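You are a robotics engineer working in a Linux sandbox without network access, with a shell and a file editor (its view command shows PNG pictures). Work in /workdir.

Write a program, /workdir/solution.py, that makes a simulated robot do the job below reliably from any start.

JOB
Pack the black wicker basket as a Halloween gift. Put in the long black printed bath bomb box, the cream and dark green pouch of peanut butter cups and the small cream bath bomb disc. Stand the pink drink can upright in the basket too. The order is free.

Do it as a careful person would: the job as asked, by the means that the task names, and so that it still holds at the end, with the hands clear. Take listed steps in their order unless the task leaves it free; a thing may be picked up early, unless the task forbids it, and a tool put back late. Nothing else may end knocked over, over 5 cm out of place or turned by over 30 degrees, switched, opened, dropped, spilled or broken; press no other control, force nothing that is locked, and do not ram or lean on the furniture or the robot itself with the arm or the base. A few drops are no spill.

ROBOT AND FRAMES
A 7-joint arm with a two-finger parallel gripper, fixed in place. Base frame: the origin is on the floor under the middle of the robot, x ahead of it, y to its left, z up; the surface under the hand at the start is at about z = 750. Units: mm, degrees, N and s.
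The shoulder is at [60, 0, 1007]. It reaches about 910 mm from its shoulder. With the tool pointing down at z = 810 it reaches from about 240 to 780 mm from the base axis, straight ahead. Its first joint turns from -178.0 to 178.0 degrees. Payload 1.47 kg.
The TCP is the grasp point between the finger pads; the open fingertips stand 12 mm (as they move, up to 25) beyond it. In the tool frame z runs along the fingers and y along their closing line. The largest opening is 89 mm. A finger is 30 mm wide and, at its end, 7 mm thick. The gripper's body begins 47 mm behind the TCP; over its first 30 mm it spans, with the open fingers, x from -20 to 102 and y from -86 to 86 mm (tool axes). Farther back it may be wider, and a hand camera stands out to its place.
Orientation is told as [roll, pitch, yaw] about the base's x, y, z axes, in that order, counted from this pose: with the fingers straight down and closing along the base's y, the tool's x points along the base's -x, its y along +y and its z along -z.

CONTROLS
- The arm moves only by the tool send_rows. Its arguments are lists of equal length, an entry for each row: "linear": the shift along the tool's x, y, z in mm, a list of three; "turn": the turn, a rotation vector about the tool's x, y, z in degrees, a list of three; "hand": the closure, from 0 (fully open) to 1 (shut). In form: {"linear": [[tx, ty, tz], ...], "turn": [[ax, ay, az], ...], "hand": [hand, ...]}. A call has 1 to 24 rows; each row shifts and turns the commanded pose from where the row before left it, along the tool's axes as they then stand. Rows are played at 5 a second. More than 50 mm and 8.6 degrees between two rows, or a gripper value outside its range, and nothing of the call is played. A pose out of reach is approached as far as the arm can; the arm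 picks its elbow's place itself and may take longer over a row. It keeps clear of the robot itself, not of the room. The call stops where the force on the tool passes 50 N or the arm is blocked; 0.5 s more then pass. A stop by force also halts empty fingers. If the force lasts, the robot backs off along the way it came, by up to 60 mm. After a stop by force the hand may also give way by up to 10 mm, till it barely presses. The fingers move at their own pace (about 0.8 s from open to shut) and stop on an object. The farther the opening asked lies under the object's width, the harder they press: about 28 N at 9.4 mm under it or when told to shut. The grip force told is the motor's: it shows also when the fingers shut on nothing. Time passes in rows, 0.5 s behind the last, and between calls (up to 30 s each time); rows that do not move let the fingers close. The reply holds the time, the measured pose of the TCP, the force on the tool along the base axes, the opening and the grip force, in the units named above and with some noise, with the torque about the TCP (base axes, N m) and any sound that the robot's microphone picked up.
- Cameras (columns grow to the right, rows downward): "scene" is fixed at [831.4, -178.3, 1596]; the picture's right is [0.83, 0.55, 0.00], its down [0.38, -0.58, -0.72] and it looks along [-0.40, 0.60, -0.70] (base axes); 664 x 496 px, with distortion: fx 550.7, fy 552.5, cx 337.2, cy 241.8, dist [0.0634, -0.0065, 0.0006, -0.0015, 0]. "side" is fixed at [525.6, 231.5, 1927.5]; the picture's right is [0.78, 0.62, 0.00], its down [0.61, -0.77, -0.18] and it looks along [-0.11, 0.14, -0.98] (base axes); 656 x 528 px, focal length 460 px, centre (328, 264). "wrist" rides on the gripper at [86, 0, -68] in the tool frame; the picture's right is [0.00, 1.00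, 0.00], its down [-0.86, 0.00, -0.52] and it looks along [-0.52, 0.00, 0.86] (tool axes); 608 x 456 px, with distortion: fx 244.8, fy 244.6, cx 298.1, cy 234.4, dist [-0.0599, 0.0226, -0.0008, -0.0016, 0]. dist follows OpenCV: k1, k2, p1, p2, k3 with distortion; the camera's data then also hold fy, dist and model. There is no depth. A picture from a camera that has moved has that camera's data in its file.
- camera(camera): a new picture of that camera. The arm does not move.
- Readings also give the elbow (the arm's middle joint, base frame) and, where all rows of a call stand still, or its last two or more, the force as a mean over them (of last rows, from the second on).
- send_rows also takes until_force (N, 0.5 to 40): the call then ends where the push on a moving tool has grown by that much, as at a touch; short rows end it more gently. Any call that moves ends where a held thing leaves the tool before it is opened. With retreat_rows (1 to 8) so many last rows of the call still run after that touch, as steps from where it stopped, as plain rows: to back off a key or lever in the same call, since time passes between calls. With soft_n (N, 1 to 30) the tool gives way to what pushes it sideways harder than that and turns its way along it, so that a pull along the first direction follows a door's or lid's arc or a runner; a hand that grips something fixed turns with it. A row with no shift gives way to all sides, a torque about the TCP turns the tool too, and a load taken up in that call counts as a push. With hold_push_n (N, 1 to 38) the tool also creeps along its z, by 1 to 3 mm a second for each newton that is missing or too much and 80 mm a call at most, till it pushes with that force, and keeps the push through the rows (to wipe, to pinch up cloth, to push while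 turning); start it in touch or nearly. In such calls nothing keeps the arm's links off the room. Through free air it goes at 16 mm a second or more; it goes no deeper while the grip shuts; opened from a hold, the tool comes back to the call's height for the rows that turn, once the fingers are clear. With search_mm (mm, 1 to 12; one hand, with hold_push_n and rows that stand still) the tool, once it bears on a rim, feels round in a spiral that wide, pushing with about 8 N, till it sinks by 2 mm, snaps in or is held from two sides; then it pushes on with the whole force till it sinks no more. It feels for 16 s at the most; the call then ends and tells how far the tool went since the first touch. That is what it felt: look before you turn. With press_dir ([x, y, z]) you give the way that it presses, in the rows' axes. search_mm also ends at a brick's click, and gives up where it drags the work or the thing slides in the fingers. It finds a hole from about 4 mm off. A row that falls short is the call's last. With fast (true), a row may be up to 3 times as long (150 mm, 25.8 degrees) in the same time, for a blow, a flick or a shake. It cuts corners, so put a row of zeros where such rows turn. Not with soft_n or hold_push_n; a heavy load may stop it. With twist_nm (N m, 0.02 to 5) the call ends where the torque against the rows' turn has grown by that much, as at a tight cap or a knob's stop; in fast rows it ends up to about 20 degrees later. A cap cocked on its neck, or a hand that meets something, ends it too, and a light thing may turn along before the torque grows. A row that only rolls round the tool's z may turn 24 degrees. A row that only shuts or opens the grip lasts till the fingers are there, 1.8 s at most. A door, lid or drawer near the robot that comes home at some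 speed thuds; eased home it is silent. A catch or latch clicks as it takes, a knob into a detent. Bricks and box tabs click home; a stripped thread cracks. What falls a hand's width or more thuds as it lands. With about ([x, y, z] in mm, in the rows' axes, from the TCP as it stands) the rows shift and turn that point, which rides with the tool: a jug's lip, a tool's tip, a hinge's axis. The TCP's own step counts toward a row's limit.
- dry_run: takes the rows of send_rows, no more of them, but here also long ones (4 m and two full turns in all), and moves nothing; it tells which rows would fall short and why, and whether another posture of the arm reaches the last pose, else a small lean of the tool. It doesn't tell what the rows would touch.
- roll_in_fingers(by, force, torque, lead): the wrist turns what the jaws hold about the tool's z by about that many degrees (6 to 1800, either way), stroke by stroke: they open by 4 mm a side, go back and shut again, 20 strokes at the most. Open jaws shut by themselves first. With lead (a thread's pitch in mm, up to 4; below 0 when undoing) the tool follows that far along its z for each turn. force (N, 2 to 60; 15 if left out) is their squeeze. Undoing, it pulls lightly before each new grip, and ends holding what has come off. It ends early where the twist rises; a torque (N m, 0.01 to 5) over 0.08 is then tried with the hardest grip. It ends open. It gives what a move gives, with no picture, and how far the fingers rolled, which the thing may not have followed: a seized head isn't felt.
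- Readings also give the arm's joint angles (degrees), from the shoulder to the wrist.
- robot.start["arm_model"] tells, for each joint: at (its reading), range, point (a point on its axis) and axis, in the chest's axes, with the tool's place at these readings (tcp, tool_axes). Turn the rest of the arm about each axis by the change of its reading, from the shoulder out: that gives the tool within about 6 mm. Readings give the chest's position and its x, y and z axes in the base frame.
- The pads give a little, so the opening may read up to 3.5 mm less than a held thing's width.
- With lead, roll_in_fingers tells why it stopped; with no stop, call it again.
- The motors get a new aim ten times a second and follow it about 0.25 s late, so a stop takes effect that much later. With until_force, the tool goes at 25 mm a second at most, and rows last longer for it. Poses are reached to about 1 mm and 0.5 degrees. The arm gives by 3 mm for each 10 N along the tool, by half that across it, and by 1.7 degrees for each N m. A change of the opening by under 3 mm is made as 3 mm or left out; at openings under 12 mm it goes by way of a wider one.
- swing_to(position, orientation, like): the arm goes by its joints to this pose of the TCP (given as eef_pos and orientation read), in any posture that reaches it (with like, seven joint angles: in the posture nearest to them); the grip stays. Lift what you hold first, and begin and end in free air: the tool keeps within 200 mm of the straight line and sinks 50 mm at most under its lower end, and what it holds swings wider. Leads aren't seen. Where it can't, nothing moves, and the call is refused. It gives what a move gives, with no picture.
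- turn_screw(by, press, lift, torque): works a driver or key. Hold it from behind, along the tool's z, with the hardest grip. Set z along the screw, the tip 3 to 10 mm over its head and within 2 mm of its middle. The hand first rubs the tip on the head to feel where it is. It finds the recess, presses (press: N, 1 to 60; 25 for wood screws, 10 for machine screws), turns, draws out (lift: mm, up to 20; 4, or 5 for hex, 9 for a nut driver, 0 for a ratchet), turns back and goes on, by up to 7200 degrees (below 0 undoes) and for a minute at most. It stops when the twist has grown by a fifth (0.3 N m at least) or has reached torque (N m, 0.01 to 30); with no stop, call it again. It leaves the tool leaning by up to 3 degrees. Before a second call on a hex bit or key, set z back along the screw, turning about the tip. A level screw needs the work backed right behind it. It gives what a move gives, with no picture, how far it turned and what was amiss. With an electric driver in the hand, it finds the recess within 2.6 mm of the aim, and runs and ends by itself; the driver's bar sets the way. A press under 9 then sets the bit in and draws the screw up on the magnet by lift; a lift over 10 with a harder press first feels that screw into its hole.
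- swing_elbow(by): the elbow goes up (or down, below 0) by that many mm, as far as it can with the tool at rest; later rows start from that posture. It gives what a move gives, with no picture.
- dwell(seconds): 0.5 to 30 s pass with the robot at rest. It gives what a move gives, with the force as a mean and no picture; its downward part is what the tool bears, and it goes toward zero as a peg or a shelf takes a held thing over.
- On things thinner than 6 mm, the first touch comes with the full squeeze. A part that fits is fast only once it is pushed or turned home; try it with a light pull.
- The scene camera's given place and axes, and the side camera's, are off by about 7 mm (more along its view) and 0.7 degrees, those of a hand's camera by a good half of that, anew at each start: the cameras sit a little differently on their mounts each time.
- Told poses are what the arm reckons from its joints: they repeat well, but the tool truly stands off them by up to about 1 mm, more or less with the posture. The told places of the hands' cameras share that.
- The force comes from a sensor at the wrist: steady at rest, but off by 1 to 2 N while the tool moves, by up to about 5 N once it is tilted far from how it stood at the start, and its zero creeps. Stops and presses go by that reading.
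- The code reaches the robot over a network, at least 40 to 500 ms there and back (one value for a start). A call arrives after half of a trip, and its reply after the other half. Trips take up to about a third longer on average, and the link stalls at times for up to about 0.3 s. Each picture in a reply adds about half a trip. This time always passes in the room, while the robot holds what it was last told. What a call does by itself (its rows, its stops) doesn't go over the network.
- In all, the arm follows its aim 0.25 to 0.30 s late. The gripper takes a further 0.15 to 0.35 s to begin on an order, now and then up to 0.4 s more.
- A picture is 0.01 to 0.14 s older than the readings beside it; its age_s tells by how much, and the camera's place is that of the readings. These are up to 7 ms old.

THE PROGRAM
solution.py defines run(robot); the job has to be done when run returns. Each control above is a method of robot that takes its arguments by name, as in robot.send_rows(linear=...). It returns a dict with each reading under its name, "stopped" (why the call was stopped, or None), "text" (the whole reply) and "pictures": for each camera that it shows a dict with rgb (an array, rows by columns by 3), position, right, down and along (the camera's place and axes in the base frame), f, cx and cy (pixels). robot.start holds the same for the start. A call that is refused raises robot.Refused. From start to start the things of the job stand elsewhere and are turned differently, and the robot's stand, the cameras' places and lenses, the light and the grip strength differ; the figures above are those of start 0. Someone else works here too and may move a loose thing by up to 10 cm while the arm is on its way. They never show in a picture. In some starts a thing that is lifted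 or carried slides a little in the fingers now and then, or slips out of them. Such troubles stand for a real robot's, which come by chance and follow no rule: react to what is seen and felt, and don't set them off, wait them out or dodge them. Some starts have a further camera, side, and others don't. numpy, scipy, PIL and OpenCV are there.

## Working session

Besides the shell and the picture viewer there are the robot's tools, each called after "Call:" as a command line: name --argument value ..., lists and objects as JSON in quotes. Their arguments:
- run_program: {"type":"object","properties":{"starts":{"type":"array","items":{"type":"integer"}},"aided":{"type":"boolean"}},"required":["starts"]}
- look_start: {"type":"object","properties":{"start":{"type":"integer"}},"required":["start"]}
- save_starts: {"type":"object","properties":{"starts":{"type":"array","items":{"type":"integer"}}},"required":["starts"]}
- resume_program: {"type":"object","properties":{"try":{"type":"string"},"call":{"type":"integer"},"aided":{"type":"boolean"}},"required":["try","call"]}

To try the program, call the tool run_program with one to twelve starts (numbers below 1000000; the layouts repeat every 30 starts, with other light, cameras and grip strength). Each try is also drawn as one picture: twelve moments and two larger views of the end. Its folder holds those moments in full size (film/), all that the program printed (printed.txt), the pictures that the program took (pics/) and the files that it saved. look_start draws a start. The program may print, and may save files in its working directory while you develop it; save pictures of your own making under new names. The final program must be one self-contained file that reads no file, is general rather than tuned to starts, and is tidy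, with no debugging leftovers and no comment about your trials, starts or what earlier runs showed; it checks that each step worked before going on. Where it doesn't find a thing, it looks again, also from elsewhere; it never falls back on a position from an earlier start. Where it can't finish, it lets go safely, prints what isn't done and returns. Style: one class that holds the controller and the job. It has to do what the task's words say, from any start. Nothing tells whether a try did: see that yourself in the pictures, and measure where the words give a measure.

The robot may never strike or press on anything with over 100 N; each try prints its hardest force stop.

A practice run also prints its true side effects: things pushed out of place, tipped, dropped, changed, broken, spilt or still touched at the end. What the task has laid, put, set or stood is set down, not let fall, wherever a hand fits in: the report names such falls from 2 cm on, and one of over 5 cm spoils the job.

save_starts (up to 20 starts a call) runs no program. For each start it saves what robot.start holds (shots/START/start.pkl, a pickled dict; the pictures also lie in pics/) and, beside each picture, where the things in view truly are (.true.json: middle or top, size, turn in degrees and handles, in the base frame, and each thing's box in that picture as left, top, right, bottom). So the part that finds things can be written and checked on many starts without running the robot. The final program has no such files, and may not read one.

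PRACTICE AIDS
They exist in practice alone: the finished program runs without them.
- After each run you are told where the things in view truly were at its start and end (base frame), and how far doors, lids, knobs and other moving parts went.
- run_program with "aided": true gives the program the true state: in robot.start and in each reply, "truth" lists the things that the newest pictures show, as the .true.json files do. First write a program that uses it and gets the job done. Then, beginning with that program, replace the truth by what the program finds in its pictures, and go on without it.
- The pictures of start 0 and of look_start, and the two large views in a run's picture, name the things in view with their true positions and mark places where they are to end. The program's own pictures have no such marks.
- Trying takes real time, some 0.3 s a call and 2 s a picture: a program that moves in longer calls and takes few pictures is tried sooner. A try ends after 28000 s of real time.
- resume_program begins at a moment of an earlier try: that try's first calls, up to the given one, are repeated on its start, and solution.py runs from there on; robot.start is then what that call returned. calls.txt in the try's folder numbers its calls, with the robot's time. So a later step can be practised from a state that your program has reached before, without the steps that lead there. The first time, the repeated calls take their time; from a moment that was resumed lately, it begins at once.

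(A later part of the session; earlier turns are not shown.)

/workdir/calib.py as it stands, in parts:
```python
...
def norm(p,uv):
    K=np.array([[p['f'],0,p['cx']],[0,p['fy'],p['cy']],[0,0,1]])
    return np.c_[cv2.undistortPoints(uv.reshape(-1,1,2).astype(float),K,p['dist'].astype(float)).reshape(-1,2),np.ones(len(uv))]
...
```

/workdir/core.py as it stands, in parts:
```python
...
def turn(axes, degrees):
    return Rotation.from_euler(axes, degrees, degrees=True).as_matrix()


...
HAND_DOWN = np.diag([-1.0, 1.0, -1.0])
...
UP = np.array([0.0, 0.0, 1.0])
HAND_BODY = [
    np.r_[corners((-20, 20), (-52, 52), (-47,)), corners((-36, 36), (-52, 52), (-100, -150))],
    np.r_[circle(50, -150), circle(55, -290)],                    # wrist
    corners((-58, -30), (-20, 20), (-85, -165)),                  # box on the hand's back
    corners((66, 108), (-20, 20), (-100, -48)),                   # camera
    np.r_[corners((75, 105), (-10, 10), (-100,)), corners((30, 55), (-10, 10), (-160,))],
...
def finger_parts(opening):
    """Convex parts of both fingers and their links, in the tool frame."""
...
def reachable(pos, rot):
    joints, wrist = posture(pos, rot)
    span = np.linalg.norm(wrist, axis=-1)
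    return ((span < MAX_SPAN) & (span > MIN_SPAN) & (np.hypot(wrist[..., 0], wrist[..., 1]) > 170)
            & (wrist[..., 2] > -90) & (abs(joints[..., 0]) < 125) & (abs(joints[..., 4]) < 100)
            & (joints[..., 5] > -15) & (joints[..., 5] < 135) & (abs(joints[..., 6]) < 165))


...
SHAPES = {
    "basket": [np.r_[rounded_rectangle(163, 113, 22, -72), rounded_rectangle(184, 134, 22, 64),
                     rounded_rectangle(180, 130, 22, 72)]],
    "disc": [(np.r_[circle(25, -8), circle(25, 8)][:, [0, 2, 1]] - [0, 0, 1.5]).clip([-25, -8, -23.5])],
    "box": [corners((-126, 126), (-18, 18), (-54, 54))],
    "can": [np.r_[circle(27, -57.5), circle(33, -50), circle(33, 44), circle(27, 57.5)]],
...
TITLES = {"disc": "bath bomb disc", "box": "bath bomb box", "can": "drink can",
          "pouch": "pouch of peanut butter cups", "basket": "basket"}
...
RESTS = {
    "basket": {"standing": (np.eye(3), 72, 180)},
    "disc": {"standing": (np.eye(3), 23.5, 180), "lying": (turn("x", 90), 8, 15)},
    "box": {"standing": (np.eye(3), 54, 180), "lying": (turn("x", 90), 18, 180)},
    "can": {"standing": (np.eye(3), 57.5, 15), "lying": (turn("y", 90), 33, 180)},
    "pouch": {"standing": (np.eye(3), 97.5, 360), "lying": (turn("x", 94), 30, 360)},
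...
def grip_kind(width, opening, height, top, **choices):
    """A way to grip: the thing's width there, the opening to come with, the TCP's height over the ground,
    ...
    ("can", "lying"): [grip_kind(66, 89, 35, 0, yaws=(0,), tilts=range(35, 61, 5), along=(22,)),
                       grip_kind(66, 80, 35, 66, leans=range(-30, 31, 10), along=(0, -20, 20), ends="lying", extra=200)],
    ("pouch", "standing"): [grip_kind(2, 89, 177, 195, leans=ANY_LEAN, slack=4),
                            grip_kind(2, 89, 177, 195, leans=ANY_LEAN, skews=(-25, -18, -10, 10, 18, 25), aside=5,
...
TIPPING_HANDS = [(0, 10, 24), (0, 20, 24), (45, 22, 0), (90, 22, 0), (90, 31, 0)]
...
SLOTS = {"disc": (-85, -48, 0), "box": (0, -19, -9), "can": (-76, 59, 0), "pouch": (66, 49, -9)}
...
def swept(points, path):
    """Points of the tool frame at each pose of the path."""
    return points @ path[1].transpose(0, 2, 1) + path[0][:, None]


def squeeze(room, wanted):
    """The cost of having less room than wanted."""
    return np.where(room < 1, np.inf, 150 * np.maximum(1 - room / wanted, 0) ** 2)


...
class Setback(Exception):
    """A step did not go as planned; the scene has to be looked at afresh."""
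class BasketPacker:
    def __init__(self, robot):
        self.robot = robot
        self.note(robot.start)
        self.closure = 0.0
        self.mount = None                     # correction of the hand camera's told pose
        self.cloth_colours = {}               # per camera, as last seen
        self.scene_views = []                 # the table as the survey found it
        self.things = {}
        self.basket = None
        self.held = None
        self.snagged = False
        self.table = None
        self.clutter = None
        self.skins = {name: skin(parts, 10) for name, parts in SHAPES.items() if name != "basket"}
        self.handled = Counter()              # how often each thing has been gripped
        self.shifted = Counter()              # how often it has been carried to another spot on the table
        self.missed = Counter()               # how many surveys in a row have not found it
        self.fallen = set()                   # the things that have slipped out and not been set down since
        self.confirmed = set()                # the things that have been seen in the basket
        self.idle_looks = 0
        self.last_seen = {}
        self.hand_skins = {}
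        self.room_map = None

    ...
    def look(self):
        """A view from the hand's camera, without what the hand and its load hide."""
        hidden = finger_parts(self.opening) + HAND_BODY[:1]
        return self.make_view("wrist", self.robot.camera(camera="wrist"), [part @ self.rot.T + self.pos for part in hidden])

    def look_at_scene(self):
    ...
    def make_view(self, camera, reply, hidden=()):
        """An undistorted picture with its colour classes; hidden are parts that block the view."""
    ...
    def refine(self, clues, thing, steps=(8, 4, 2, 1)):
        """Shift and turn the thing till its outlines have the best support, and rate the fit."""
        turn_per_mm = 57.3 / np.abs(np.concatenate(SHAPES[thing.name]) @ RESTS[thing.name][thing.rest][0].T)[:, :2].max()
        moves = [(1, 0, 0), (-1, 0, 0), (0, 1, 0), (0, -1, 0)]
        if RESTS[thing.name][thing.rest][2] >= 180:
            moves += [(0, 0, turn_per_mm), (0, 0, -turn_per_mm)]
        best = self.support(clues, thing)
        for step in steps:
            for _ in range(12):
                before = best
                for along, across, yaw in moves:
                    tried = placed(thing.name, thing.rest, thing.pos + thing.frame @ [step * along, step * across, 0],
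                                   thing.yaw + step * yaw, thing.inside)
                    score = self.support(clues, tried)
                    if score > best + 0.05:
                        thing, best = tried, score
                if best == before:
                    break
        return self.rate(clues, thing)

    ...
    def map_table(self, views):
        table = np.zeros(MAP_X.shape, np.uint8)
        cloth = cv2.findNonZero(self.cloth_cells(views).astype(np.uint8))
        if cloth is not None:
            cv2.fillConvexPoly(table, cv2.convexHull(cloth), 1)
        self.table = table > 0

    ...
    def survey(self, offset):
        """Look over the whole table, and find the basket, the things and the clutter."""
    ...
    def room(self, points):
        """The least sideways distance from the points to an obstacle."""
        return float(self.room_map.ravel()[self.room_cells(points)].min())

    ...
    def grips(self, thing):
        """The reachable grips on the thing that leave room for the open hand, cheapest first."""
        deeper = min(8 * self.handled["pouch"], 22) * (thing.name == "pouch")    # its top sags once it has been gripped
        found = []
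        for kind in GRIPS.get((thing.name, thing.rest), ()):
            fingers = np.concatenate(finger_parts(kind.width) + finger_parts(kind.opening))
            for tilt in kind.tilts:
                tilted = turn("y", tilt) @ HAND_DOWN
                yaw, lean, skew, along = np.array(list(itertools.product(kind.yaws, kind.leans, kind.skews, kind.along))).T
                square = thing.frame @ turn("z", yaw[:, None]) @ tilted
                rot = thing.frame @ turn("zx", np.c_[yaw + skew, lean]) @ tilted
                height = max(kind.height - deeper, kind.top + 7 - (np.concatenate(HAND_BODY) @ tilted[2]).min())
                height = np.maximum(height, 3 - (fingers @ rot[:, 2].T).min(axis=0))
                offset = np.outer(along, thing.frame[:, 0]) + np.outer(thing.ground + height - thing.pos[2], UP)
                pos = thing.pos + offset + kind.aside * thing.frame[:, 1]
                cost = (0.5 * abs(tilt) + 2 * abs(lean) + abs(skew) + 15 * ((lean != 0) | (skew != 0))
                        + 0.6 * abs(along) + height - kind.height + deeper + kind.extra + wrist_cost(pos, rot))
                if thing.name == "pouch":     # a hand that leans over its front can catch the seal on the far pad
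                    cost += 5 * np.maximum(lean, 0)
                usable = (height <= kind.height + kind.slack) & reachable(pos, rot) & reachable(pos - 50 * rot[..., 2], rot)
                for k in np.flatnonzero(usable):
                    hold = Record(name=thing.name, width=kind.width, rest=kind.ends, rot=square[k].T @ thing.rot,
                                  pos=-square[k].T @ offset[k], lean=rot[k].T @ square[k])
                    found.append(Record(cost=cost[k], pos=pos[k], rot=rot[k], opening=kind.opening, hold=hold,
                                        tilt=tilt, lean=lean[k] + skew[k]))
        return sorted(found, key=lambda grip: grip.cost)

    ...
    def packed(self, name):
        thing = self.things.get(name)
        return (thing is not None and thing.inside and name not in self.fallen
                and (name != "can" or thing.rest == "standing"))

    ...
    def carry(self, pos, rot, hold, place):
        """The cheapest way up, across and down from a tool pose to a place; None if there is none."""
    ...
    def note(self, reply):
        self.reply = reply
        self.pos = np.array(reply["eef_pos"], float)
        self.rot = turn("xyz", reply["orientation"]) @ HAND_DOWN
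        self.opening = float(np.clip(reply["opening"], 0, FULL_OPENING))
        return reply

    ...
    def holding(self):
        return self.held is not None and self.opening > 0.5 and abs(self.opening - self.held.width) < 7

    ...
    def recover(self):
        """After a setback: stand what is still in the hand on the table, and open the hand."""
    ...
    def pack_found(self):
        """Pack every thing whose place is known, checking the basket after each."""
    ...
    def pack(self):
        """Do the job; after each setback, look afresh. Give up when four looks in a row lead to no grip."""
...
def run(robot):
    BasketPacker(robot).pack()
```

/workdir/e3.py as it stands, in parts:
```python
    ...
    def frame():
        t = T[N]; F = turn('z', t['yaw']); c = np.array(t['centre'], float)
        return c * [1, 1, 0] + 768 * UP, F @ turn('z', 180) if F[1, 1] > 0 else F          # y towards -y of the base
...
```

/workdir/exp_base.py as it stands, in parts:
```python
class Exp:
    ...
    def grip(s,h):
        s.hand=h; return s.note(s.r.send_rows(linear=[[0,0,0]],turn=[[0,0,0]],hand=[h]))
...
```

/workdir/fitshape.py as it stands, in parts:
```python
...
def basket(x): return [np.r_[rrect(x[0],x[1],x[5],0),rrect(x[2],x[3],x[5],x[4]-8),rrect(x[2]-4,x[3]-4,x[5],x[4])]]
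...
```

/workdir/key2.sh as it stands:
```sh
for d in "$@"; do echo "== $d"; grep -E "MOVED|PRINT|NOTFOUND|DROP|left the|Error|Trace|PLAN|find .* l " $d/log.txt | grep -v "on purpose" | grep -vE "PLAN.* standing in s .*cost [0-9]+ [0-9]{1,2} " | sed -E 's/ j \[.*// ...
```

```bash
cd /workdir; sed -n 900,1321p core.py
```

```text
                if not reachable(*whole).all() or np.abs(np.diff(posture(*whole)[0], axis=0)).max() > 40:
                    break
                cost += (squeeze(self.room(swept(load, over) - gap * UP), 30)
                         + squeeze(self.room(swept(load, down)), 8)
                         + squeeze(self.room(swept(np.r_[load, load @ hold.lean.T], up)[min(2, len(up[0]) - 1):]) + 2, 14))
                if cost < best.cost:
                    cost += squeeze(self.arm_room(whole, hold.width), 8)
                if cost < best.cost:
                    best = Record(cost=cost, up=up, over=over, down=down, place=place, gap=gap)
        return best

    def kept_low(self, carry, hold):
        """The carry's way up and across, rising only where something is in the way: what slips then falls less."""
        load = self.skins[hold.name] @ hold.rot.T + hold.pos
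        (up, _), (over, rots) = carry.up, carry.over
        drops = np.zeros(len(over))
        for k in range(len(over)):
            for drop in np.arange(10, (drops[k - 1] if k else over[0, 2] - up[0, 2] - CARRY_GAP) + 1, 10):
                step = over[k:k + 2] - drop * UP, rots[k:k + 2]
                sagged = swept(load, step) - (CARRY_GAP - LEVEL) * UP
                if (sagged[..., 2].min() < TABLE_Z or self.room(sagged - (carry.gap - CARRY_GAP) * UP) < 30
                        or self.arm_room(step, hold.width) < 30 or not reachable(*step).all()):
                    break
                drops[k] = drop
        below = up[:, 2] < over[0, 2] - drops[0] - 5
        levels = np.c_[np.r_[drops[0], drops[:-1]], np.r_[drops[:-1], 0]].ravel()
        return joined((up[below], carry.up[1][below]),
                      (over.repeat(2, axis=0) - np.outer(levels, UP), rots.repeat(2, axis=0)))

    def plan_carry(self, pos, rot, hold, places, limit=np.inf):
        best = None
        for place in places:
            if place.cost >= limit - 10:
                break
            carry = self.carry(pos, rot, hold, place)
            if place.cost + carry.cost < limit:
                best, limit = carry, place.cost + carry.cost
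                best.cost = limit
        return best

    def grip_room(self, grip):
        return self.arm_room(self.approach(grip.pos, grip.rot), grip.opening)

    def plan_grip(self, thing, inside):
        """The cheapest grip on the thing with which it can also be carried and set down."""
        best, places = Record(total=np.inf), {}
        for grip in self.grips(thing):
            if grip.cost >= best.total - 20:
                break
            if inside and thing.name == "can" and grip.hold.rest == "lying":
                continue
            grip.room = self.grip_room(grip)
            cost = grip.cost + squeeze(grip.room, 24)
            if cost >= best.total - 20:
                continue
            kind = (grip.hold.width, *np.round(grip.hold.pos), *np.round(grip.hold.rot[:, 2], 2))
            if kind not in places:
                places[kind] = self.places(grip.hold, inside)
            carry = self.plan_carry(grip.pos, grip.rot, grip.hold, places[kind], best.total - cost)
            if carry:
                best, grip.total, grip.inside = grip, cost + carry.cost, inside
                grip.carry = carry
        return best

    def press(self, spot, rot, opening, side, stroke):
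        """Pressing on a spot with the fingertips' edge on that side, then a stroke from there; None if out of reach."""
        tips = np.concatenate(finger_parts(opening)) @ rot.T
        heights = tips @ (UP + side)
        pos = spot - tips[heights < heights.min() + 2].mean(axis=0)
        stroke = np.r_[stroke, stroke[-1] - np.outer([10, 20, 30, 40], rot[:, 2])]
        path = pos + stroke, np.tile(rot, (len(stroke), 1, 1))
        if not reachable(*path).all():
            return None
        path = joined(self.approach(pos, rot), path)
        room = self.arm_room(path, opening) * reachable(*path).all()
        return Record(pos=pos, rot=rot, opening=opening, stroke=stroke, room=room, hold=None)

    def on_table(self, points):
        return self.table[tuple(to_cells(points).T[::-1])].all()

    def plan_tipping(self, box):
        """The lying box is too wide for the fingers: the best way to press on a long edge and pull it upright."""
        best = Record(total=np.inf)
        for frame in (box.frame, box.frame @ turn("z", 180)):
            stood = placed("box", "standing", box.pos + 65 * frame[:, 1], box.yaw, box.inside)
            room = self.room(self.skins["box"] @ stood.rot.T + stood.pos)
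            if room < 1 or not self.on_table(box.pos + 130 * frame[:, 1]):
                continue
            for (spin, lean, opening), tilt, way, along in itertools.product(TIPPING_HANDS, (0, 12, 24), (1, -1), (0, -40, 40)):
                rot = frame @ turn("zxy", [way * spin - 90, -lean, way * tilt]) @ HAND_DOWN
                cost = lean + tilt + 0.2 * spin + 0.5 * abs(along)
                move = cost < best.total and self.press(box.pos + frame @ [along, 42, 20], rot, opening, frame[:, 1],
                                                        TIPPING_STROKE @ frame.T)
                if move:
                    move.total = cost + squeeze(min(move.room, room), 40)
                    best = min(best, move, key=lambda move: move.total)
        return best

    def plan_drag(self, thing):
        """The best way to slide the lying box or can, by pressing on it, to where the hand has room for it."""
        def crowding(shift):
            points = self.skins[thing.name] @ thing.rot.T + thing.pos + shift
            return np.maximum(10.0 - self.room_map.ravel()[self.room_cells(points)], 0).sum()

        def prospect(shift):
            moved = placed(thing.name, "lying", thing.pos + shift, thing.yaw)
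            if thing.name == "box":
                return self.plan_tipping(moved).total + (0 if self.on_table(parts_of(moved)[0]) else np.inf)
            return min([np.inf] + [grip.cost + squeeze(self.grip_room(grip), 40) for grip in self.grips(moved)[:30]])

        goals = []
        for heading in range(0, 360, 180 if thing.name == "can" else 20):    # sideways, the can would roll
            for length in range(20, 261, 20):
                shift = thing.frame @ turn("z", heading) @ [length, 0, 0]
                if crowding(shift) > 1.2 * crowding(0) or not self.on_table(thing.pos + shift * (1 + 80 / length)):
                    break
                if length % 40 == 0:
                    goals.append((0.3 * length + prospect(shift), shift))
        best, top = Record(total=np.inf), RESTS[thing.name]["lying"][1] + 2
        for cost, shift in sorted(goals, key=lambda goal: goal[0]):
            stroke = np.linspace(0, 1.15 * shift, int(np.linalg.norm(shift) / 8)) - 5 * UP    # the fingers slide a little
            for tilt, yaw, along in itertools.product((0, 15, 30), range(0, 360, 30), (0, -30, 30)):
                rot, own = thing.frame @ turn("yz", [tilt, yaw]) @ HAND_DOWN, cost + tilt + 0.5 * abs(along)
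                move = own < best.total and self.press(thing.pos + thing.frame @ [along, 0, top], rot, 24, 0, stroke)
                if move:
                    move.total = own + squeeze(move.room, 24)
                    best = min(best, move, key=lambda move: move.total)
        return best

    def plan(self, thing, pack=True):
        """How to get the thing into the basket or, where that is too hard, into a better pose on the table."""
        self.map_room(thing.name)
        may_shift = self.shifted[thing.name] < 7
        if (thing.name, thing.rest) == ("box", "lying"):
            moves = [self.plan_tipping(thing)]
        else:
            moves = [self.plan_grip(thing, inside=True)] if pack else []
            if may_shift and (not pack or moves[0].total > 200):
                moves.append(self.plan_grip(thing, inside=False))
        if (may_shift and thing.name in ("box", "can") and thing.rest == "lying" and not thing.inside
                and all(move.total == np.inf or move.room < 8 for move in moves)):
            moves.append(self.plan_drag(thing))
        for detour in moves[pack:]:
            detour.total += 60
        best = min(moves, key=lambda move: move.total, default=Record(total=np.inf))
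        return best if best.total < np.inf else None

    def choose(self):
        """The next thing to move and its grip.

        The tall box and pouch keep the hand from setting lower things down beside them, so they wait their turn.
        If one of them hems in the thing whose turn it is, it is moved aside on the table; the can is simply packed.
        """
        waiting = [name for name in SLOTS if not self.packed(name)]
        for name in waiting:
            if name in self.things:
                break
            if self.missed[name] < 3:
                raise Setback(f"the {TITLES[name]} was not found")
        first, *others = [self.things[name] for name in waiting if name in self.things]
        grip = self.plan(first)
        if grip is None and first.inside and first.name in self.fallen:
            self.fallen.remove(first.name)
            raise Setback(f"the {TITLES[first.name]} fell into the basket and cannot be gripped there")
        for other in sorted(others, key=lambda thing: np.linalg.norm(thing.pos - first.pos)):
            is_can, gap = other.name == "can", np.linalg.norm(other.pos - first.pos)
            if (gap < 260 if grip is None else gap < 170 and grip.room < (16 if is_can else 6)):
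                other_grip = self.plan(other, pack=is_can)
                if other_grip:
                    return other, other_grip
        if grip:
            return first, grip
        for other in others if self.idle_looks >= 3 else ():
            other_grip = self.plan(other)
            if other_grip:
                return other, other_grip
        raise Setback(f"there is no way to grip and carry the {TITLES[first.name]}")

    # ------------------------------------------------------------ moving

    def note(self, reply):
        self.reply = reply
        self.pos = np.array(reply["eef_pos"], float)
        self.rot = turn("xyz", reply["orientation"]) @ HAND_DOWN
        self.opening = float(np.clip(reply["opening"], 0, FULL_OPENING))
        return reply

    def follow(self, path, step=40, **guard):
        """Move through the path's poses; returns why the move was stopped, or None."""
        rows, pos, rot = [], self.pos, self.rot
        for goal, goal_rot in zip(*path):
            swing = Rotation.from_matrix(rot.T @ goal_rot).as_rotvec(degrees=True)
            count = int(np.ceil(max(np.linalg.norm(goal - pos) / step, np.linalg.norm(swing) / 8) - 1e-6))
            for k in range(count):
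                axes = rot @ Rotation.from_rotvec(swing * k / count, degrees=True).as_matrix()
                rows.append(((axes.T @ (goal - pos) / count).tolist(), (swing / count).tolist()))
            pos, rot = goal, goal_rot
        for first in range(0, len(rows), 24):
            linear, turns = map(list, zip(*rows[first:first + 24]))
            self.note(self.robot.send_rows(linear=linear, turn=turns, hand=[self.closure] * len(linear), **guard))
            if self.reply["stopped"]:
                return self.reply["stopped"]
        if np.linalg.norm(self.pos - pos) > 8:
            raise Setback("the arm fell short of a pose")
        return None

    def travel(self, path, **options):
        """Follow a path on which nothing should be touched or lost."""
        stop = self.follow(path, **options)
        if stop:
            raise Setback(stop)

    def swing(self, pos, rot):
        """Bring the empty hand to a pose high above the table."""
        if self.pos[2] < TRAVEL_Z - 10:
            self.travel(upward(self.pos, self.rot, TRAVEL_Z))
        angles = Rotation.from_matrix(rot @ HAND_DOWN).as_euler("xyz", degrees=True)
        try:
            self.note(self.robot.swing_to(position=pos.tolist(), orientation=angles.tolist(),
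                                          like=posture(pos, rot)[0].tolist()))
        except self.robot.Refused:
            ways = [across((self.pos, self.rot), (pos, rot), long_way) for long_way in (False, True)]
            self.travel(min(ways, key=lambda way: np.abs(posture(*way)[0][:, 6]).max()))
        if self.reply["stopped"]:
            raise Setback(self.reply["stopped"])

    def open_to(self, opening):
        self.closure = 1 - opening / FULL_OPENING
        for _ in range(3):
            if not self.note(self.robot.send_rows(linear=[[0, 0, 0]], turn=[[0, 0, 0]], hand=[self.closure]))["stopped"]:
                break

    def load(self, seconds=0.6):
        """The downward force on the resting tool."""
        return -self.note(self.robot.dwell(seconds=seconds))["mean force"][2]

    # ------------------------------------------------------------ the job

    def holding(self):
        return self.held is not None and self.opening > 0.5 and abs(self.opening - self.held.width) < 7

    def bare_share(self, view, thing):
        """How much of the thing's outline shows the cloth instead of it."""
        return self.rate([self.evidence(view, thing.name, thing.inside)], thing).bare

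    def recheck(self, view, thing):
        """The thing's pose as the view shows it, provided that it is still about where it was."""
        fit = self.refit([view], thing)
        along, sideways, _ = thing.frame.T @ (fit.pos - thing.pos)
        is_long = thing.name in ("box", "pouch")
        if (abs(along) > (35 if is_long else 14) or abs(sideways) > 14 or fit.bare > 0.3
                or abs(fit.yaw - thing.yaw) > (12 if is_long else 25)):
            raise Setback(f"the {TITLES[thing.name]} is not where it was")
        xy = thing.pos + thing.frame @ [0 if is_long else along, sideways, 0]
        return placed(thing.name, thing.rest, xy, fit.yaw, thing.inside)

    def check_in_place(self, thing):
        view = self.look()
        if self.bare_share(view, thing) > 0.12:
            self.recheck(view, thing)

    def draw_near(self, thing, grip):
        """Bring the open hand over the thing and look; returns the thing as seen, and the path to the grip on it."""
        path = self.approach(grip.pos, grip.rot)
        self.swing(path[0][0], grip.rot)
        self.open_to(grip.opening)
        self.travel(part_of(path, 0, -4))
        seen = self.recheck(self.look(), thing)
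        spin = seen.frame @ thing.frame.T
        return seen, self.approach(seen.pos + spin @ (grip.pos - thing.pos), spin @ grip.rot)

    def press_and_pull(self, thing, move):
        """Come down on the lying thing till the fingertips touch it, and make the planned stroke."""
        thing, path = self.draw_near(thing, move)
        pos, rot = path[0][-1], path[1][-1]
        self.travel(joined(part_of(path, -5, -1), ([pos + 8 * UP], [rot])), until_force=5)
        self.check_in_place(thing)
        self.idle_looks = 0
        if self.follow(([pos - 8 * UP], [rot]), step=1, until_force=5):
            self.follow((self.pos + move.stroke, [rot] * len(move.stroke)))

    def pick_up(self, thing, grip):
        """Come down on the thing, looking on the way, and close the fingers on it."""
        seen, path = self.draw_near(thing, grip)
        try:
            self.travel(part_of(path, -5, -2), until_force=5)
            self.check_in_place(seen)
            self.travel(part_of(path, -2, None), until_force=5)
            if self.bare_share(self.look(), seen) > (0.55 if thing.name == "disc" else 0.35):    # shade tans the disc
                raise Setback(f"the {TITLES[thing.name]} is not between the fingers")
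            self.check_unmoved([self.basket] + [t for t in self.things.values() if not t.inside and t is not thing])
            self.held = grip.hold
            self.handled[thing.name] += 1
            self.idle_looks = 0
            del self.things[thing.name]
            self.confirmed.discard(thing.name)
            self.open_to(0)
            if not self.holding():
                self.open_to(grip.opening)
                self.held = None
                raise Setback(f"the fingers did not close on the {TITLES[thing.name]}")
        except Setback:
            self.follow(([path[0][-5]], [path[1][-5]]), step=15)
            raise

    def put_down(self, inside):
        """Carry the held thing into the basket or to a free spot on the table, and let go of it there."""
        hold, title = self.held, TITLES[self.held.name]
        carry = self.plan_carry(self.pos, self.rot, hold, self.places(hold, inside))
        if carry is None:
            raise Setback(f"there is no way to set the {title} down")
        path = self.kept_low(carry, hold)
        self.travel(part_of(path, 0, 2), step=13)
        self.travel(part_of(path, 2, None), step=28)
        if not self.holding():
            raise Setback(f"the {title} has left the fingers")
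        if inside:
            self.check_unmoved([self.basket])
        laden = self.load()
        self.lower(carry)
        self.things[hold.name], self.last_seen[hold.name] = carry.place.thing, carry.place.thing.pos
        self.fallen.discard(hold.name)
        self.let_go(laden)

    def let_go(self, laden):
        """Open and rise. The pouch's seal can catch on a finger: then its weight stays there, and the hand dips."""
        hold, pos, rot = self.held, self.pos, self.rot
        self.open_to(self.release_opening(hold))
        self.held = None
        for dip in (0, 15, 30, 45, 45):
            for rise in (18, 36, 54) if hold.name == "pouch" else (50,):
                self.travel(upward(self.pos, rot, pos[2] + rise), step=13)
                if hold.name == "pouch" and all(self.load(wait) > max(laden - 1.3, 0.9) for wait in (0.6, 3, 0.6)):
                    break
            else:
                return
            self.follow(([pos - dip * UP], [rot]), step=5, until_force=6)
        self.snagged = True
        raise Setback("the pouch stands, but its seal is caught on a finger")

    def lower(self, carry):
        """Lower the held thing till it rests. A touch that comes early counts only if it comes again."""
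        place, touch = carry.place, np.inf
        high = carry.down[0][:, 2] > place.pos[2] + 40
        stop = self.follow((carry.down[0][high], carry.down[1][high]), until_force=5)
        for _ in range(6):
            if stop and "left the tool" in stop:
                raise Setback(stop)
            below = carry.down[0][:, 2] < self.pos[2] - 5
            stop = self.follow(joined((carry.down[0][below], carry.down[1][below]),
                                      ([place.pos - 10 * UP], [place.rot])), step=3, until_force=3)
            if self.pos[2] < place.pos[2] + 4 or abs(self.pos[2] - touch) < 2.5:
                break
            touch = self.pos[2]
        if self.pos[2] > place.pos[2] + 42 or not self.holding():
            raise Setback(f"the {TITLES[self.held.name]} did not come to rest where it should")

    def recover(self):
        """After a setback: stand what is still in the hand on the table, and open the hand."""
        if self.held:
            self.note(self.robot.dwell(seconds=1))
            self.last_seen[self.held.name] = self.pos
            if not self.holding():
                self.fallen.add(self.held.name)
            else:
                try:
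                    self.put_down(inside=False)
                except (Setback, self.robot.Refused):
                    if self.holding():
                        self.follow(([self.pos * [1, 1, 0] + TABLE_Z * UP], [self.rot]), until_force=4)
                        self.open_to(self.release_opening(self.held))
            self.held = None
        if self.pos[2] < TRAVEL_Z - 10:
            self.follow(upward(self.pos, self.rot, TRAVEL_Z), step=20)
        self.open_to(FULL_OPENING)

    def pack_found(self):
        """Pack every thing whose place is known, checking the basket after each."""
        while not all(self.packed(name) for name in self.things):
            thing, grip = self.choose()
            self.map_room(thing.name)
            if grip.hold is None:
                self.press_and_pull(thing, grip)
            else:
                self.pick_up(thing, grip)
                self.put_down(grip.inside)
            if grip.hold is None or not grip.inside:
                self.shifted[thing.name] += 1
                raise Setback(f"the {TITLES[thing.name]} had to be moved on the table first")
            known = list(self.things)
            self.inspect()
            for name in known:
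                if name not in self.things:
                    raise Setback(f"the {TITLES[name]} is not seen where it was put")

    def pack(self):
        """Do the job; after each setback, look afresh. Give up when four looks in a row lead to no grip."""
        self.map_table([self.make_view(camera, self.robot.start) for camera in self.robot.start["pictures"]])
        for attempt in range(20):
            self.idle_looks += 1
            try:
                self.survey((0, 8, -8)[attempt % 3])
                self.pack_found()
                missing = [TITLES[name] for name in SLOTS if name not in self.things]
                if not missing:
                    print("The basket is packed.")
                    return
                raise Setback("not found: " + ", ".join(missing))
            except (Setback, self.robot.Refused) as setback:
                print(f"Setback: {setback}.")
                if self.snagged:
                    print("Not done: the hand cannot be taken clear without dropping the pouch.")
                    return
                with contextlib.suppress(Setback, self.robot.Refused):
                    self.recover()
            if self.idle_looks >= 4:
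                break
        print("Not packed:", ", ".join(TITLES[name] for name in SLOTS if not self.packed(name)))


def run(robot):
    BasketPacker(robot).pack()
```

```bash
cd /workdir; sh key2.sh runs/048_start113 runs/048_start117; cat tail.py
```

```text
== runs/048_start113
59 DROP box 0.52 [ 549.9 467.9 1022.7] uv [-62.3 206.1]
91 the bath bomb box fell into the basket and cannot be gripped there.
130 DROP can 0.66 [ 335.1 480.2 1076.5] uv [-222.3 64.2]
161 PLAN can standing in s tilt 5 lean 0 w 66 room 2 cost 14 355
213 The basket is packed.
== runs/048_start117
58 DROP box 0.67 [ 512.7 122.4 1020.9] uv [-42.4 99.7]
89 find box l in [432. 111.] y90 q0.83-0.09 ERR [-1.1 -7. ] yaw 0 tilt 63 z 797 belief 0.74
89 the bath bomb box fell into the basket and cannot be gripped there.
116 PLAN can standing TABLE s tilt 0 lean 0 w 66 room 30 cost 0 85
133 the drink can had to be moved on the table first.
161 PLAN can standing TABLE s tilt 0 lean 0 w 66 room 53 cost 1 81
164 MOVED drink can [542, 381, 807] -90 -> [514, 336, 807] -89 0
165 MOVED drink can [514, 336, 807] -89 -> [510, 329, 807] -89 0
165 the drink can is not where it was.
210 the drink can had to be moved on the table first.
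463 PLAN can standing in s tilt 0 lean 0 w 66 room 92 cost 0 236
475 DROP can 0.58 [ 533.8 204.1 1028.9] uv [-123.5 120.4]
476 MOVED black bath bomb box [425, 112, 797] -90 -> [391, 91, 811] -60 31
476 MOVED bath bomb disc [365, 158, 779] -92 -> [318, 135, 780] -104 0
506 PLAN can standing in s tilt 25 lean 0 w 66 room 2 cost 20 450
518 the fingers did not close on the drink can.
546 find can l in [451. 197.] y172 q0.86-0.11 ERR [ 8.8 -4.4] yaw 86 tilt 90 z 789 belief 0.75
546 the drink can fell into the basket and cannot be gripped there.
573 find can l in [450. 187.] y6 q0.90-0.09 ERR [-9.7 -2.9] yaw -80 tilt 90 z 789 belief 0.81
573 there is no way to grip and carry the drink can.
600 find can l in [450. 184.] y11 q0.89-0.09 ERR [-10. -4.9] yaw -75 tilt 90 z 789 belief 0.80
600 PLAN pouch standing TABLE s tilt 0 lean 0 w 2 room 98 cost 6 69
622 the pouch of peanut butter cups had to be moved on the table first.
650 there is no way to grip and carry the drink can.
704 PLAN pouch standing TABLE s tilt 0 lean 0 w 2 room 98 cost 0 91
708 the pouch of peanut butter cups is not where it was.
742 Not packed: drink can, pouch of peanut butter cups


# ================= development logging (not part of the final program)
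import pickle, time, traceback
np.set_printoptions(precision=1, suppress=True, linewidth=220)
TRUE = dict(disc='bath bomb disc', can='drink can', box='black bath bomb box', pouch='pouch of peanut butter cups', basket='boo basket')
RESUMED = ['can', 'box', 'disc', 'pouch']
class Spy:
    def __init__(s, r):
        s.r = r; s.Refused = r.Refused; s.start = r.start; s.th = {}; s.f = open('log.txt', 'w'); s.n = 0; s.t = 0; s.p = None; s.see(r.start); s.views = []
    def log(s, *a): print('[%d %.0fs]' % (s.n, s.t), *a, file=s.f, flush=True)
    def see(s, r):
        s.t = r.get('t', s.t); s.p = r.get('eef_pos', s.p)
        for t in r.get('truth', []):
            o = s.th.get(t['name'])
            if o and 'centre' in t and not any(w in t['name'] for w in ('tag', 'flap', 'wrapped', 'candy', 'spider', 'socks')) and t['name'] != getattr(s, 'busy', None) and np.linalg.norm(np.subtract(o['centre'], t['centre'])) > 5:
                s.log('MOVED', t['name'], o['centre'], o.get('yaw'), '->', t['centre'], t.get('yaw'), t.get('tilt'), 'tcp', s.p)
            s.th[t['name']] = t
    def __getattr__(s, k):
        if k == 'busy': raise AttributeError
        def f(**kw):
            s.n += 1
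            r = getattr(s.r, k)(**kw); s.see(r)
            if r.get('stopped'): s.log('STOP', k, r['stopped'].replace('the force on the tool changed by as much as was asked', 'FORCE').split(';')[0][10:], r.get('eef_pos'), r.get('force'), 'open', r.get('opening'))
            if 'heard' in r.get('text', ''): s.log('SOUND', r['text'][r['text'].index('heard') - 20:][:80].replace(chr(10), ' '))
            return r
        return f
class Dev(BasketPacker):
    def err(s, f):
        t = s.robot.th.get(TRUE[f.name]); o = '%s %s%s %s y%.0f q%.2f-%.2f bare%.2f px%d' % (f.name, f.rest[0], ' in' if f.inside else '', np.round(f.pos[:2]), f.yaw, f.fill, f.spill, f.bare, f.pixels)
        if f.name == 'can': o += ' pink%.2f' % f.pink
        if f.name == 'pouch': o += ' green%.2f' % f.green
        if t: o += ' ERR %s yaw %s tilt %s z %s' % ((f.pos[:2] - t['centre'][:2]) @ f.frame[:2, :2], None if 'yaw' not in t else round(wrap(f.yaw - t['yaw'], 180)), t.get('tilt'), t['centre'][2])
        return o
    def look(s):
        v = super().look(); s.robot.views.append(dict(n=s.robot.n, pos=s.pos, rot=s.rot, opening=s.opening, held=s.held, mount=s.mount, things=dict(s.things), basket=s.basket, truth=dict(s.robot.th), reply={k: v for k, v in s.reply.items() if k not in ('pictures', 'truth')}))
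        return v
    def search(s, views, name, inside):
        F = super().search(views, name, inside); s.cands = getattr(s, 'cands', []) + F; return F
    def find(s, name, *views):
        s.cands = []; e = s.last_seen.get(name); f = super().find(name, *views); C = sorted(s.cands, key=lambda c: -s.belief(c, e)); b = C[0]
        o = [c for c in C if c.rest != b.rest or np.linalg.norm(c.pos - b.pos) > 60][:1]
        s.robot.log('find' if f else 'NOTFOUND', s.err(b), 'belief %.2f' % s.belief(b, e), *['next %.2f %s %s' % (s.belief(c, e), c.rest, c.pos[:2]) for c in o]); return f
    def rate(s, clues, thing):
        f = super().rate(clues, thing)
        if traceback.extract_stack()[-2].name == 'bare_share': s.robot.log('last', s.err(f))
        return f
    def refine(s, clues, thing, steps=(8, 4, 2, 1)):
        f = super().refine(clues, thing, steps)
        if steps[0] != 8: s.robot.log('refit', len(clues), s.err(f), 'shift %.0f turn %.0f' % (np.linalg.norm(f.pos - thing.pos), f.yaw - thing.yaw))
        return f
    def choose(s):
        t0 = time.time(); s.robot.busy = None; t, g = super().choose()
        if g.hold is None: s.robot.log('PLAN press', t.name, g.stroke[-1], g.room, 'cost %.0f' % g.total, np.round(g.rot[:, 2], 1), '%.0fs' % (time.time() - t0)); s.robot.busy = TRUE[t.name]; return t, g
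        s.robot.log('PLAN', 'uv', (s.basket.frame.T @ (g.carry.place.thing.pos - s.basket.pos))[:2], t.name, t.rest, 'in' if g.inside else 'TABLE', g.hold.rest[0], 'tilt', g.tilt, 'lean', g.lean, 'w', g.hold.width, 'room', g.room, 'cost %.0f %.0f' % (g.cost, g.total), 'j', np.round(posture(g.pos, g.rot)[0]), '%.0fs' % (time.time() - t0))
        return t, g
    def state(s):
        o = 'tcp %s open %.1f gf %.0f j %s' % (s.pos, s.opening, s.reply['grasp_force'], np.round(s.reply['joint angles']))
        t = s.robot.th.get(getattr(s.robot, 'busy', None))
        if t: o += ' | at %s tilt %s' % (t['centre'], t.get('tilt'))
        if t and s.held: o += ' slide %s' % (s.rot.T @ (t['centre'] - s.pos) - s.held.pos)
        return o
    def lower(s, carry):
        s.robot.log('lower', s.state()); super().lower(carry)
    def inspect(s):
        if getattr(s, 'aimed', None) == 'pouch': s.robot.log('after', s.state(), s.reply['force'])
        return super().inspect()
    def kept_low(s, carry, hold):
        p = super().kept_low(carry, hold); z = np.round(p[0][:, 2] - p[0][0, 2]); d = np.linalg.norm(np.diff(p[0][:, :2], axis=0), axis=1)
        s.robot.log('LOW', *['%d:%d' % (h, d[z[1:] == h].sum()) for h in np.unique(z) if d[z[1:] == h].sum() > 10]); return p
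    def check_unmoved(s, things):
        v = s.look_at_scene(); s.look_at_scene = lambda: v; V = [v] + s.scene_views
        C = [cv2.morphologyEx(np.uint8(x.cloth > 0.5), cv2.MORPH_OPEN, round_kernel(2)) for x in V]
        s.robot.log('unmoved', *['%s %s' % (t.name, ' '.join('%.3f' % (c[m].sum() / (m.sum() + 1)) for c in C)) for t in things for m in [s.mask(v, parts_of(t))]])
        try: super().check_unmoved(things)
        finally: del s.look_at_scene
    def open_to(s, opening):
        if opening == 0 and getattr(s, 'aimed', None): s.robot.busy = TRUE[s.aimed]
        super().open_to(opening)
        if opening == 0 or s.held: s.robot.log('open_to', opening, s.state())
    def pink_shade(s, views, can, end):
        v = super().pink_shade(views, can, end); s.robot.log('shade', end, round(can.yaw), v); return v
    def load(s, *a):
        v = super().load(*a); s.robot.log('load %.1f' % v, s.pos[2]); return v
    def pick_up(s, thing, grip):
        s.aimed = thing.name; return super().pick_up(thing, grip)
def run(robot):
    spy = Spy(robot); d = Dev(spy); t0 = time.time()
    if robot.start.get('t', 0) > 1: d.handled.update(RESUMED); spy.start = spy.camera(camera='scene')
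    import builtins
    globals()['print'] = lambda *a, **k: builtins.print(*a, **k) if k else (spy.log('PRINT', *a), builtins.print(*[str(x)[:90] for x in a]))
    try: d.pack()
    except Exception: spy.log(traceback.format_exc()); builtins.print(traceback.format_exc()[-300:])
    spy.log('END real %.0f' % (time.time() - t0))
    plain = lambda o: {k: plain(v) for k, v in o.items()} if isinstance(o, dict) else o
    pickle.dump(spy.views, open('views.pkl', 'wb'))
    if d.clutter is not None: cv2.imwrite('clutter.png', np.clip((d.clutter - 750) * .7, 0, 255).astype(np.uint8)[::-1])
```

```bash
cd /workdir; cp core.py core_v6.py; python3 - <<'E'
s=open('core.py').read()
def rep(a,b):
    global s
    assert s.count(a)==1,(s.count(a),a)
    s=s.replace(a,b)
rep("""                    found.append(Record(cost=cost[k], pos=pos[k], rot=rot[k], opening=kind.opening, hold=hold,
                                        tilt=tilt, lean=lean[k] + skew[k]))
""","""                    found.append(Record(cost=cost[k], pos=pos[k], rot=rot[k], opening=kind.opening, hold=hold))
""")
rep("""                grip.carry = carry
""","")
rep("""        self.confirmed = set()                # the things that have been seen in the basket
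        self.idle_looks = 0
""","""        self.left_fallen = set()              # those that seem to lie in the basket, out of the fingers' reach
        self.confirmed = set()                # the things that have been seen in the basket
        self.idle_looks = 0                   # surveys since the last grip
""")
rep("""            self.fallen.remove(first.name)
""","""            self.fallen.remove(first.name)
            self.left_fallen.add(first.name)
""")
rep("""        self.fallen.discard(hold.name)
""","""        self.fallen.discard(hold.name)
        self.left_fallen.discard(hold.name)
""")
rep("""                except (Setback, self.robot.Refused):
                    if self.holding():
""","""                except (Setback, self.robot.Refused):
                    if self.snagged:
                        raise
                    if self.holding():
""")
a=s.index("    def pack(self):"); b=s.index("def run(robot):")
s=s[:a]+'''    def pack(self):
        """Do the job; after each setback, look afresh. Give up when four looks in a row lead to no grip."""
        self.map_table([self.make_view(camera, self.robot.start) for camera in self.robot.start["pictures"]])
        for attempt in range(20):
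            self.idle_looks += 1
            try:
                self.survey((0, 8, -8)[attempt % 3])
                self.pack_found()
                missing = [TITLES[name] for name in SLOTS if name not in self.things]
                if not missing:
                    break
                raise Setback("not found: " + ", ".join(missing))
            except (Setback, self.robot.Refused) as setback:
                print(f"Setback: {setback}.")
                if not self.snagged:
                    with contextlib.suppress(Setback, self.robot.Refused):
                        self.recover()
            if self.snagged or self.idle_looks >= 4:
                break
        self.report()

    def report(self):
        faults = [f"the {TITLES[name]} is not packed" for name in SLOTS if not self.packed(name)]
        faults += [f"the {TITLES[name]} fell and was not set down by hand" for name in self.left_fallen]
        if self.snagged:
            faults.append("the hand cannot be taken clear without dropping the pouch")
        print("Not done: " + "; ".join(faults) + "." if faults else "The basket is packed.")


'''+s[b:]
open('core.py','w').write(s)
t=open('tail.py').read()
t=t.replace("""'PLAN', 'uv', (s.basket.frame.T @ (g.carry.place.thing.pos - s.basket.pos))[:2], t.name""","""'PLAN', t.name""").replace("""'tilt', g.tilt, 'lean', g.lean,""","""'z', np.round(100 * t.frame.T @ g.rot[:, 2])[:2],""")
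open('tail.py','w').write(t)
E
awk 'length>120{print FILENAME": "FNR": "length}' core.py; python3 -m pyflakes core.py 2>&1 | head; python3 -m pycodestyle --max-line-length=120 core.py 2>&1 | head
```

```text
core.py: 211: 121
core.py: 364: 124
core.py: 530: 121
core.py: 805: 123
core.py: 816: 124
core.py: 904: 123
core.py: 987: 128
core.py: 1019: 122
core.py: 1129: 121
python3.13: No module named pyflakes
python3.13: No module named pycodestyle
```

```bash
cd /workdir; python3 - <<'E'
s=open('core.py').read()
def rep(a,b):
    global s
    assert s.count(a)==1,(s.count(a),a)
    s=s.replace(a,b)
rep("""grip_kind(66, 80, 35, 66, leans=range(-30, 31, 10), along=(0, -20, 20), ends="lying", extra=200)],""",
"""grip_kind(66, 80, 35, 66, leans=range(-30, 31, 10), along=(0, -20, 20), ends="lying",
                                 extra=200)],""")
rep("""        hidden = finger_parts(self.opening) + HAND_BODY[:1]
        return self.make_view("wrist", self.robot.camera(camera="wrist"), [part @ self.rot.T + self.pos for part in hidden])
""","""        hidden = [part @ self.rot.T + self.pos for part in finger_parts(self.opening) + HAND_BODY[:1]]
        return self.make_view("wrist", self.robot.camera(camera="wrist"), hidden)
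""")
rep('''"""A view from the hand's camera, without what the hand and its load hide."""''','''"""A view from the hand's camera, without what the hand hides."""''')
rep("""        turn_per_mm = 57.3 / np.abs(np.concatenate(SHAPES[thing.name]) @ RESTS[thing.name][thing.rest][0].T)[:, :2].max()
        moves = [(1, 0, 0), (-1, 0, 0), (0, 1, 0), (0, -1, 0)]
        if RESTS[thing.name][thing.rest][2] >= 180:
""","""        tipped, _, period = RESTS[thing.name][thing.rest]
        turn_per_mm = 57.3 / np.abs(np.concatenate(SHAPES[thing.name]) @ tipped.T)[:, :2].max()
        moves = [(1, 0, 0), (-1, 0, 0), (0, 1, 0), (0, -1, 0)]
        if period >= 180:
""")
rep("""            for tilt in kind.tilts:
                tilted = turn("y", tilt) @ HAND_DOWN
                yaw, lean, skew, along = np.array(list(itertools.product(kind.yaws, kind.leans, kind.skews, kind.along))).T
""","""            yaw, lean, skew, along = np.array(list(itertools.product(kind.yaws, kind.leans, kind.skews, kind.along))).T
            for tilt in kind.tilts:
                tilted = turn("y", tilt) @ HAND_DOWN
""")
rep("""                usable = (height <= kind.height + kind.slack) & reachable(pos, rot) & reachable(pos - 50 * rot[..., 2], rot)
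                for k in np.flatnonzero(usable):
""","""                in_reach = reachable(pos, rot) & reachable(pos - 50 * rot[..., 2], rot)
                for k in np.flatnonzero(in_reach & (height <= kind.height + kind.slack)):
""")
rep("""                cost += (squeeze(self.room(swept(load, over) - gap * UP), 30)
                         + squeeze(self.room(swept(load, down)), 8)
                         + squeeze(self.room(swept(np.r_[load, load @ hold.lean.T], up)[min(2, len(up[0]) - 1):]) + 2, 14))
""","""                rising = swept(np.r_[load, load @ hold.lean.T], up)[min(2, len(up[0]) - 1):]
                cost += (squeeze(self.room(rising) + 2, 14) + squeeze(self.room(swept(load, over) - gap * UP), 30)
                         + squeeze(self.room(swept(load, down)), 8))
""")
rep("""            for (spin, lean, opening), tilt, way, along in itertools.product(TIPPING_HANDS, (0, 12, 24), (1, -1), (0, -40, 40)):
""","""            choices = itertools.product(TIPPING_HANDS, (0, 12, 24), (1, -1), (0, -40, 40))
            for (spin, lean, opening), tilt, way, along in choices:
""")
rep("""            stroke = np.linspace(0, 1.15 * shift, int(np.linalg.norm(shift) / 8)) - 5 * UP    # the fingers slide a little
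""","""            stroke = np.linspace(0, 1.15 * shift, int(np.linalg.norm(shift) / 8)) - 5 * UP    # the tips slide a little
""")
rep("""            if not self.note(self.robot.send_rows(linear=[[0, 0, 0]], turn=[[0, 0, 0]], hand=[self.closure]))["stopped"]:
                break
""","""            self.note(self.robot.send_rows(linear=[[0, 0, 0]], turn=[[0, 0, 0]], hand=[self.closure]))
            if not self.reply["stopped"]:
                break
""")
open('core.py','w').write(s)
E
awk 'length>120{print FILENAME": "FNR": "length}' core.py; python3 -c "import ast;ast.parse(open('core.py').read())"; cp core.py solution.py; cp core.py core_v7.py
```

```text
(no output)
```

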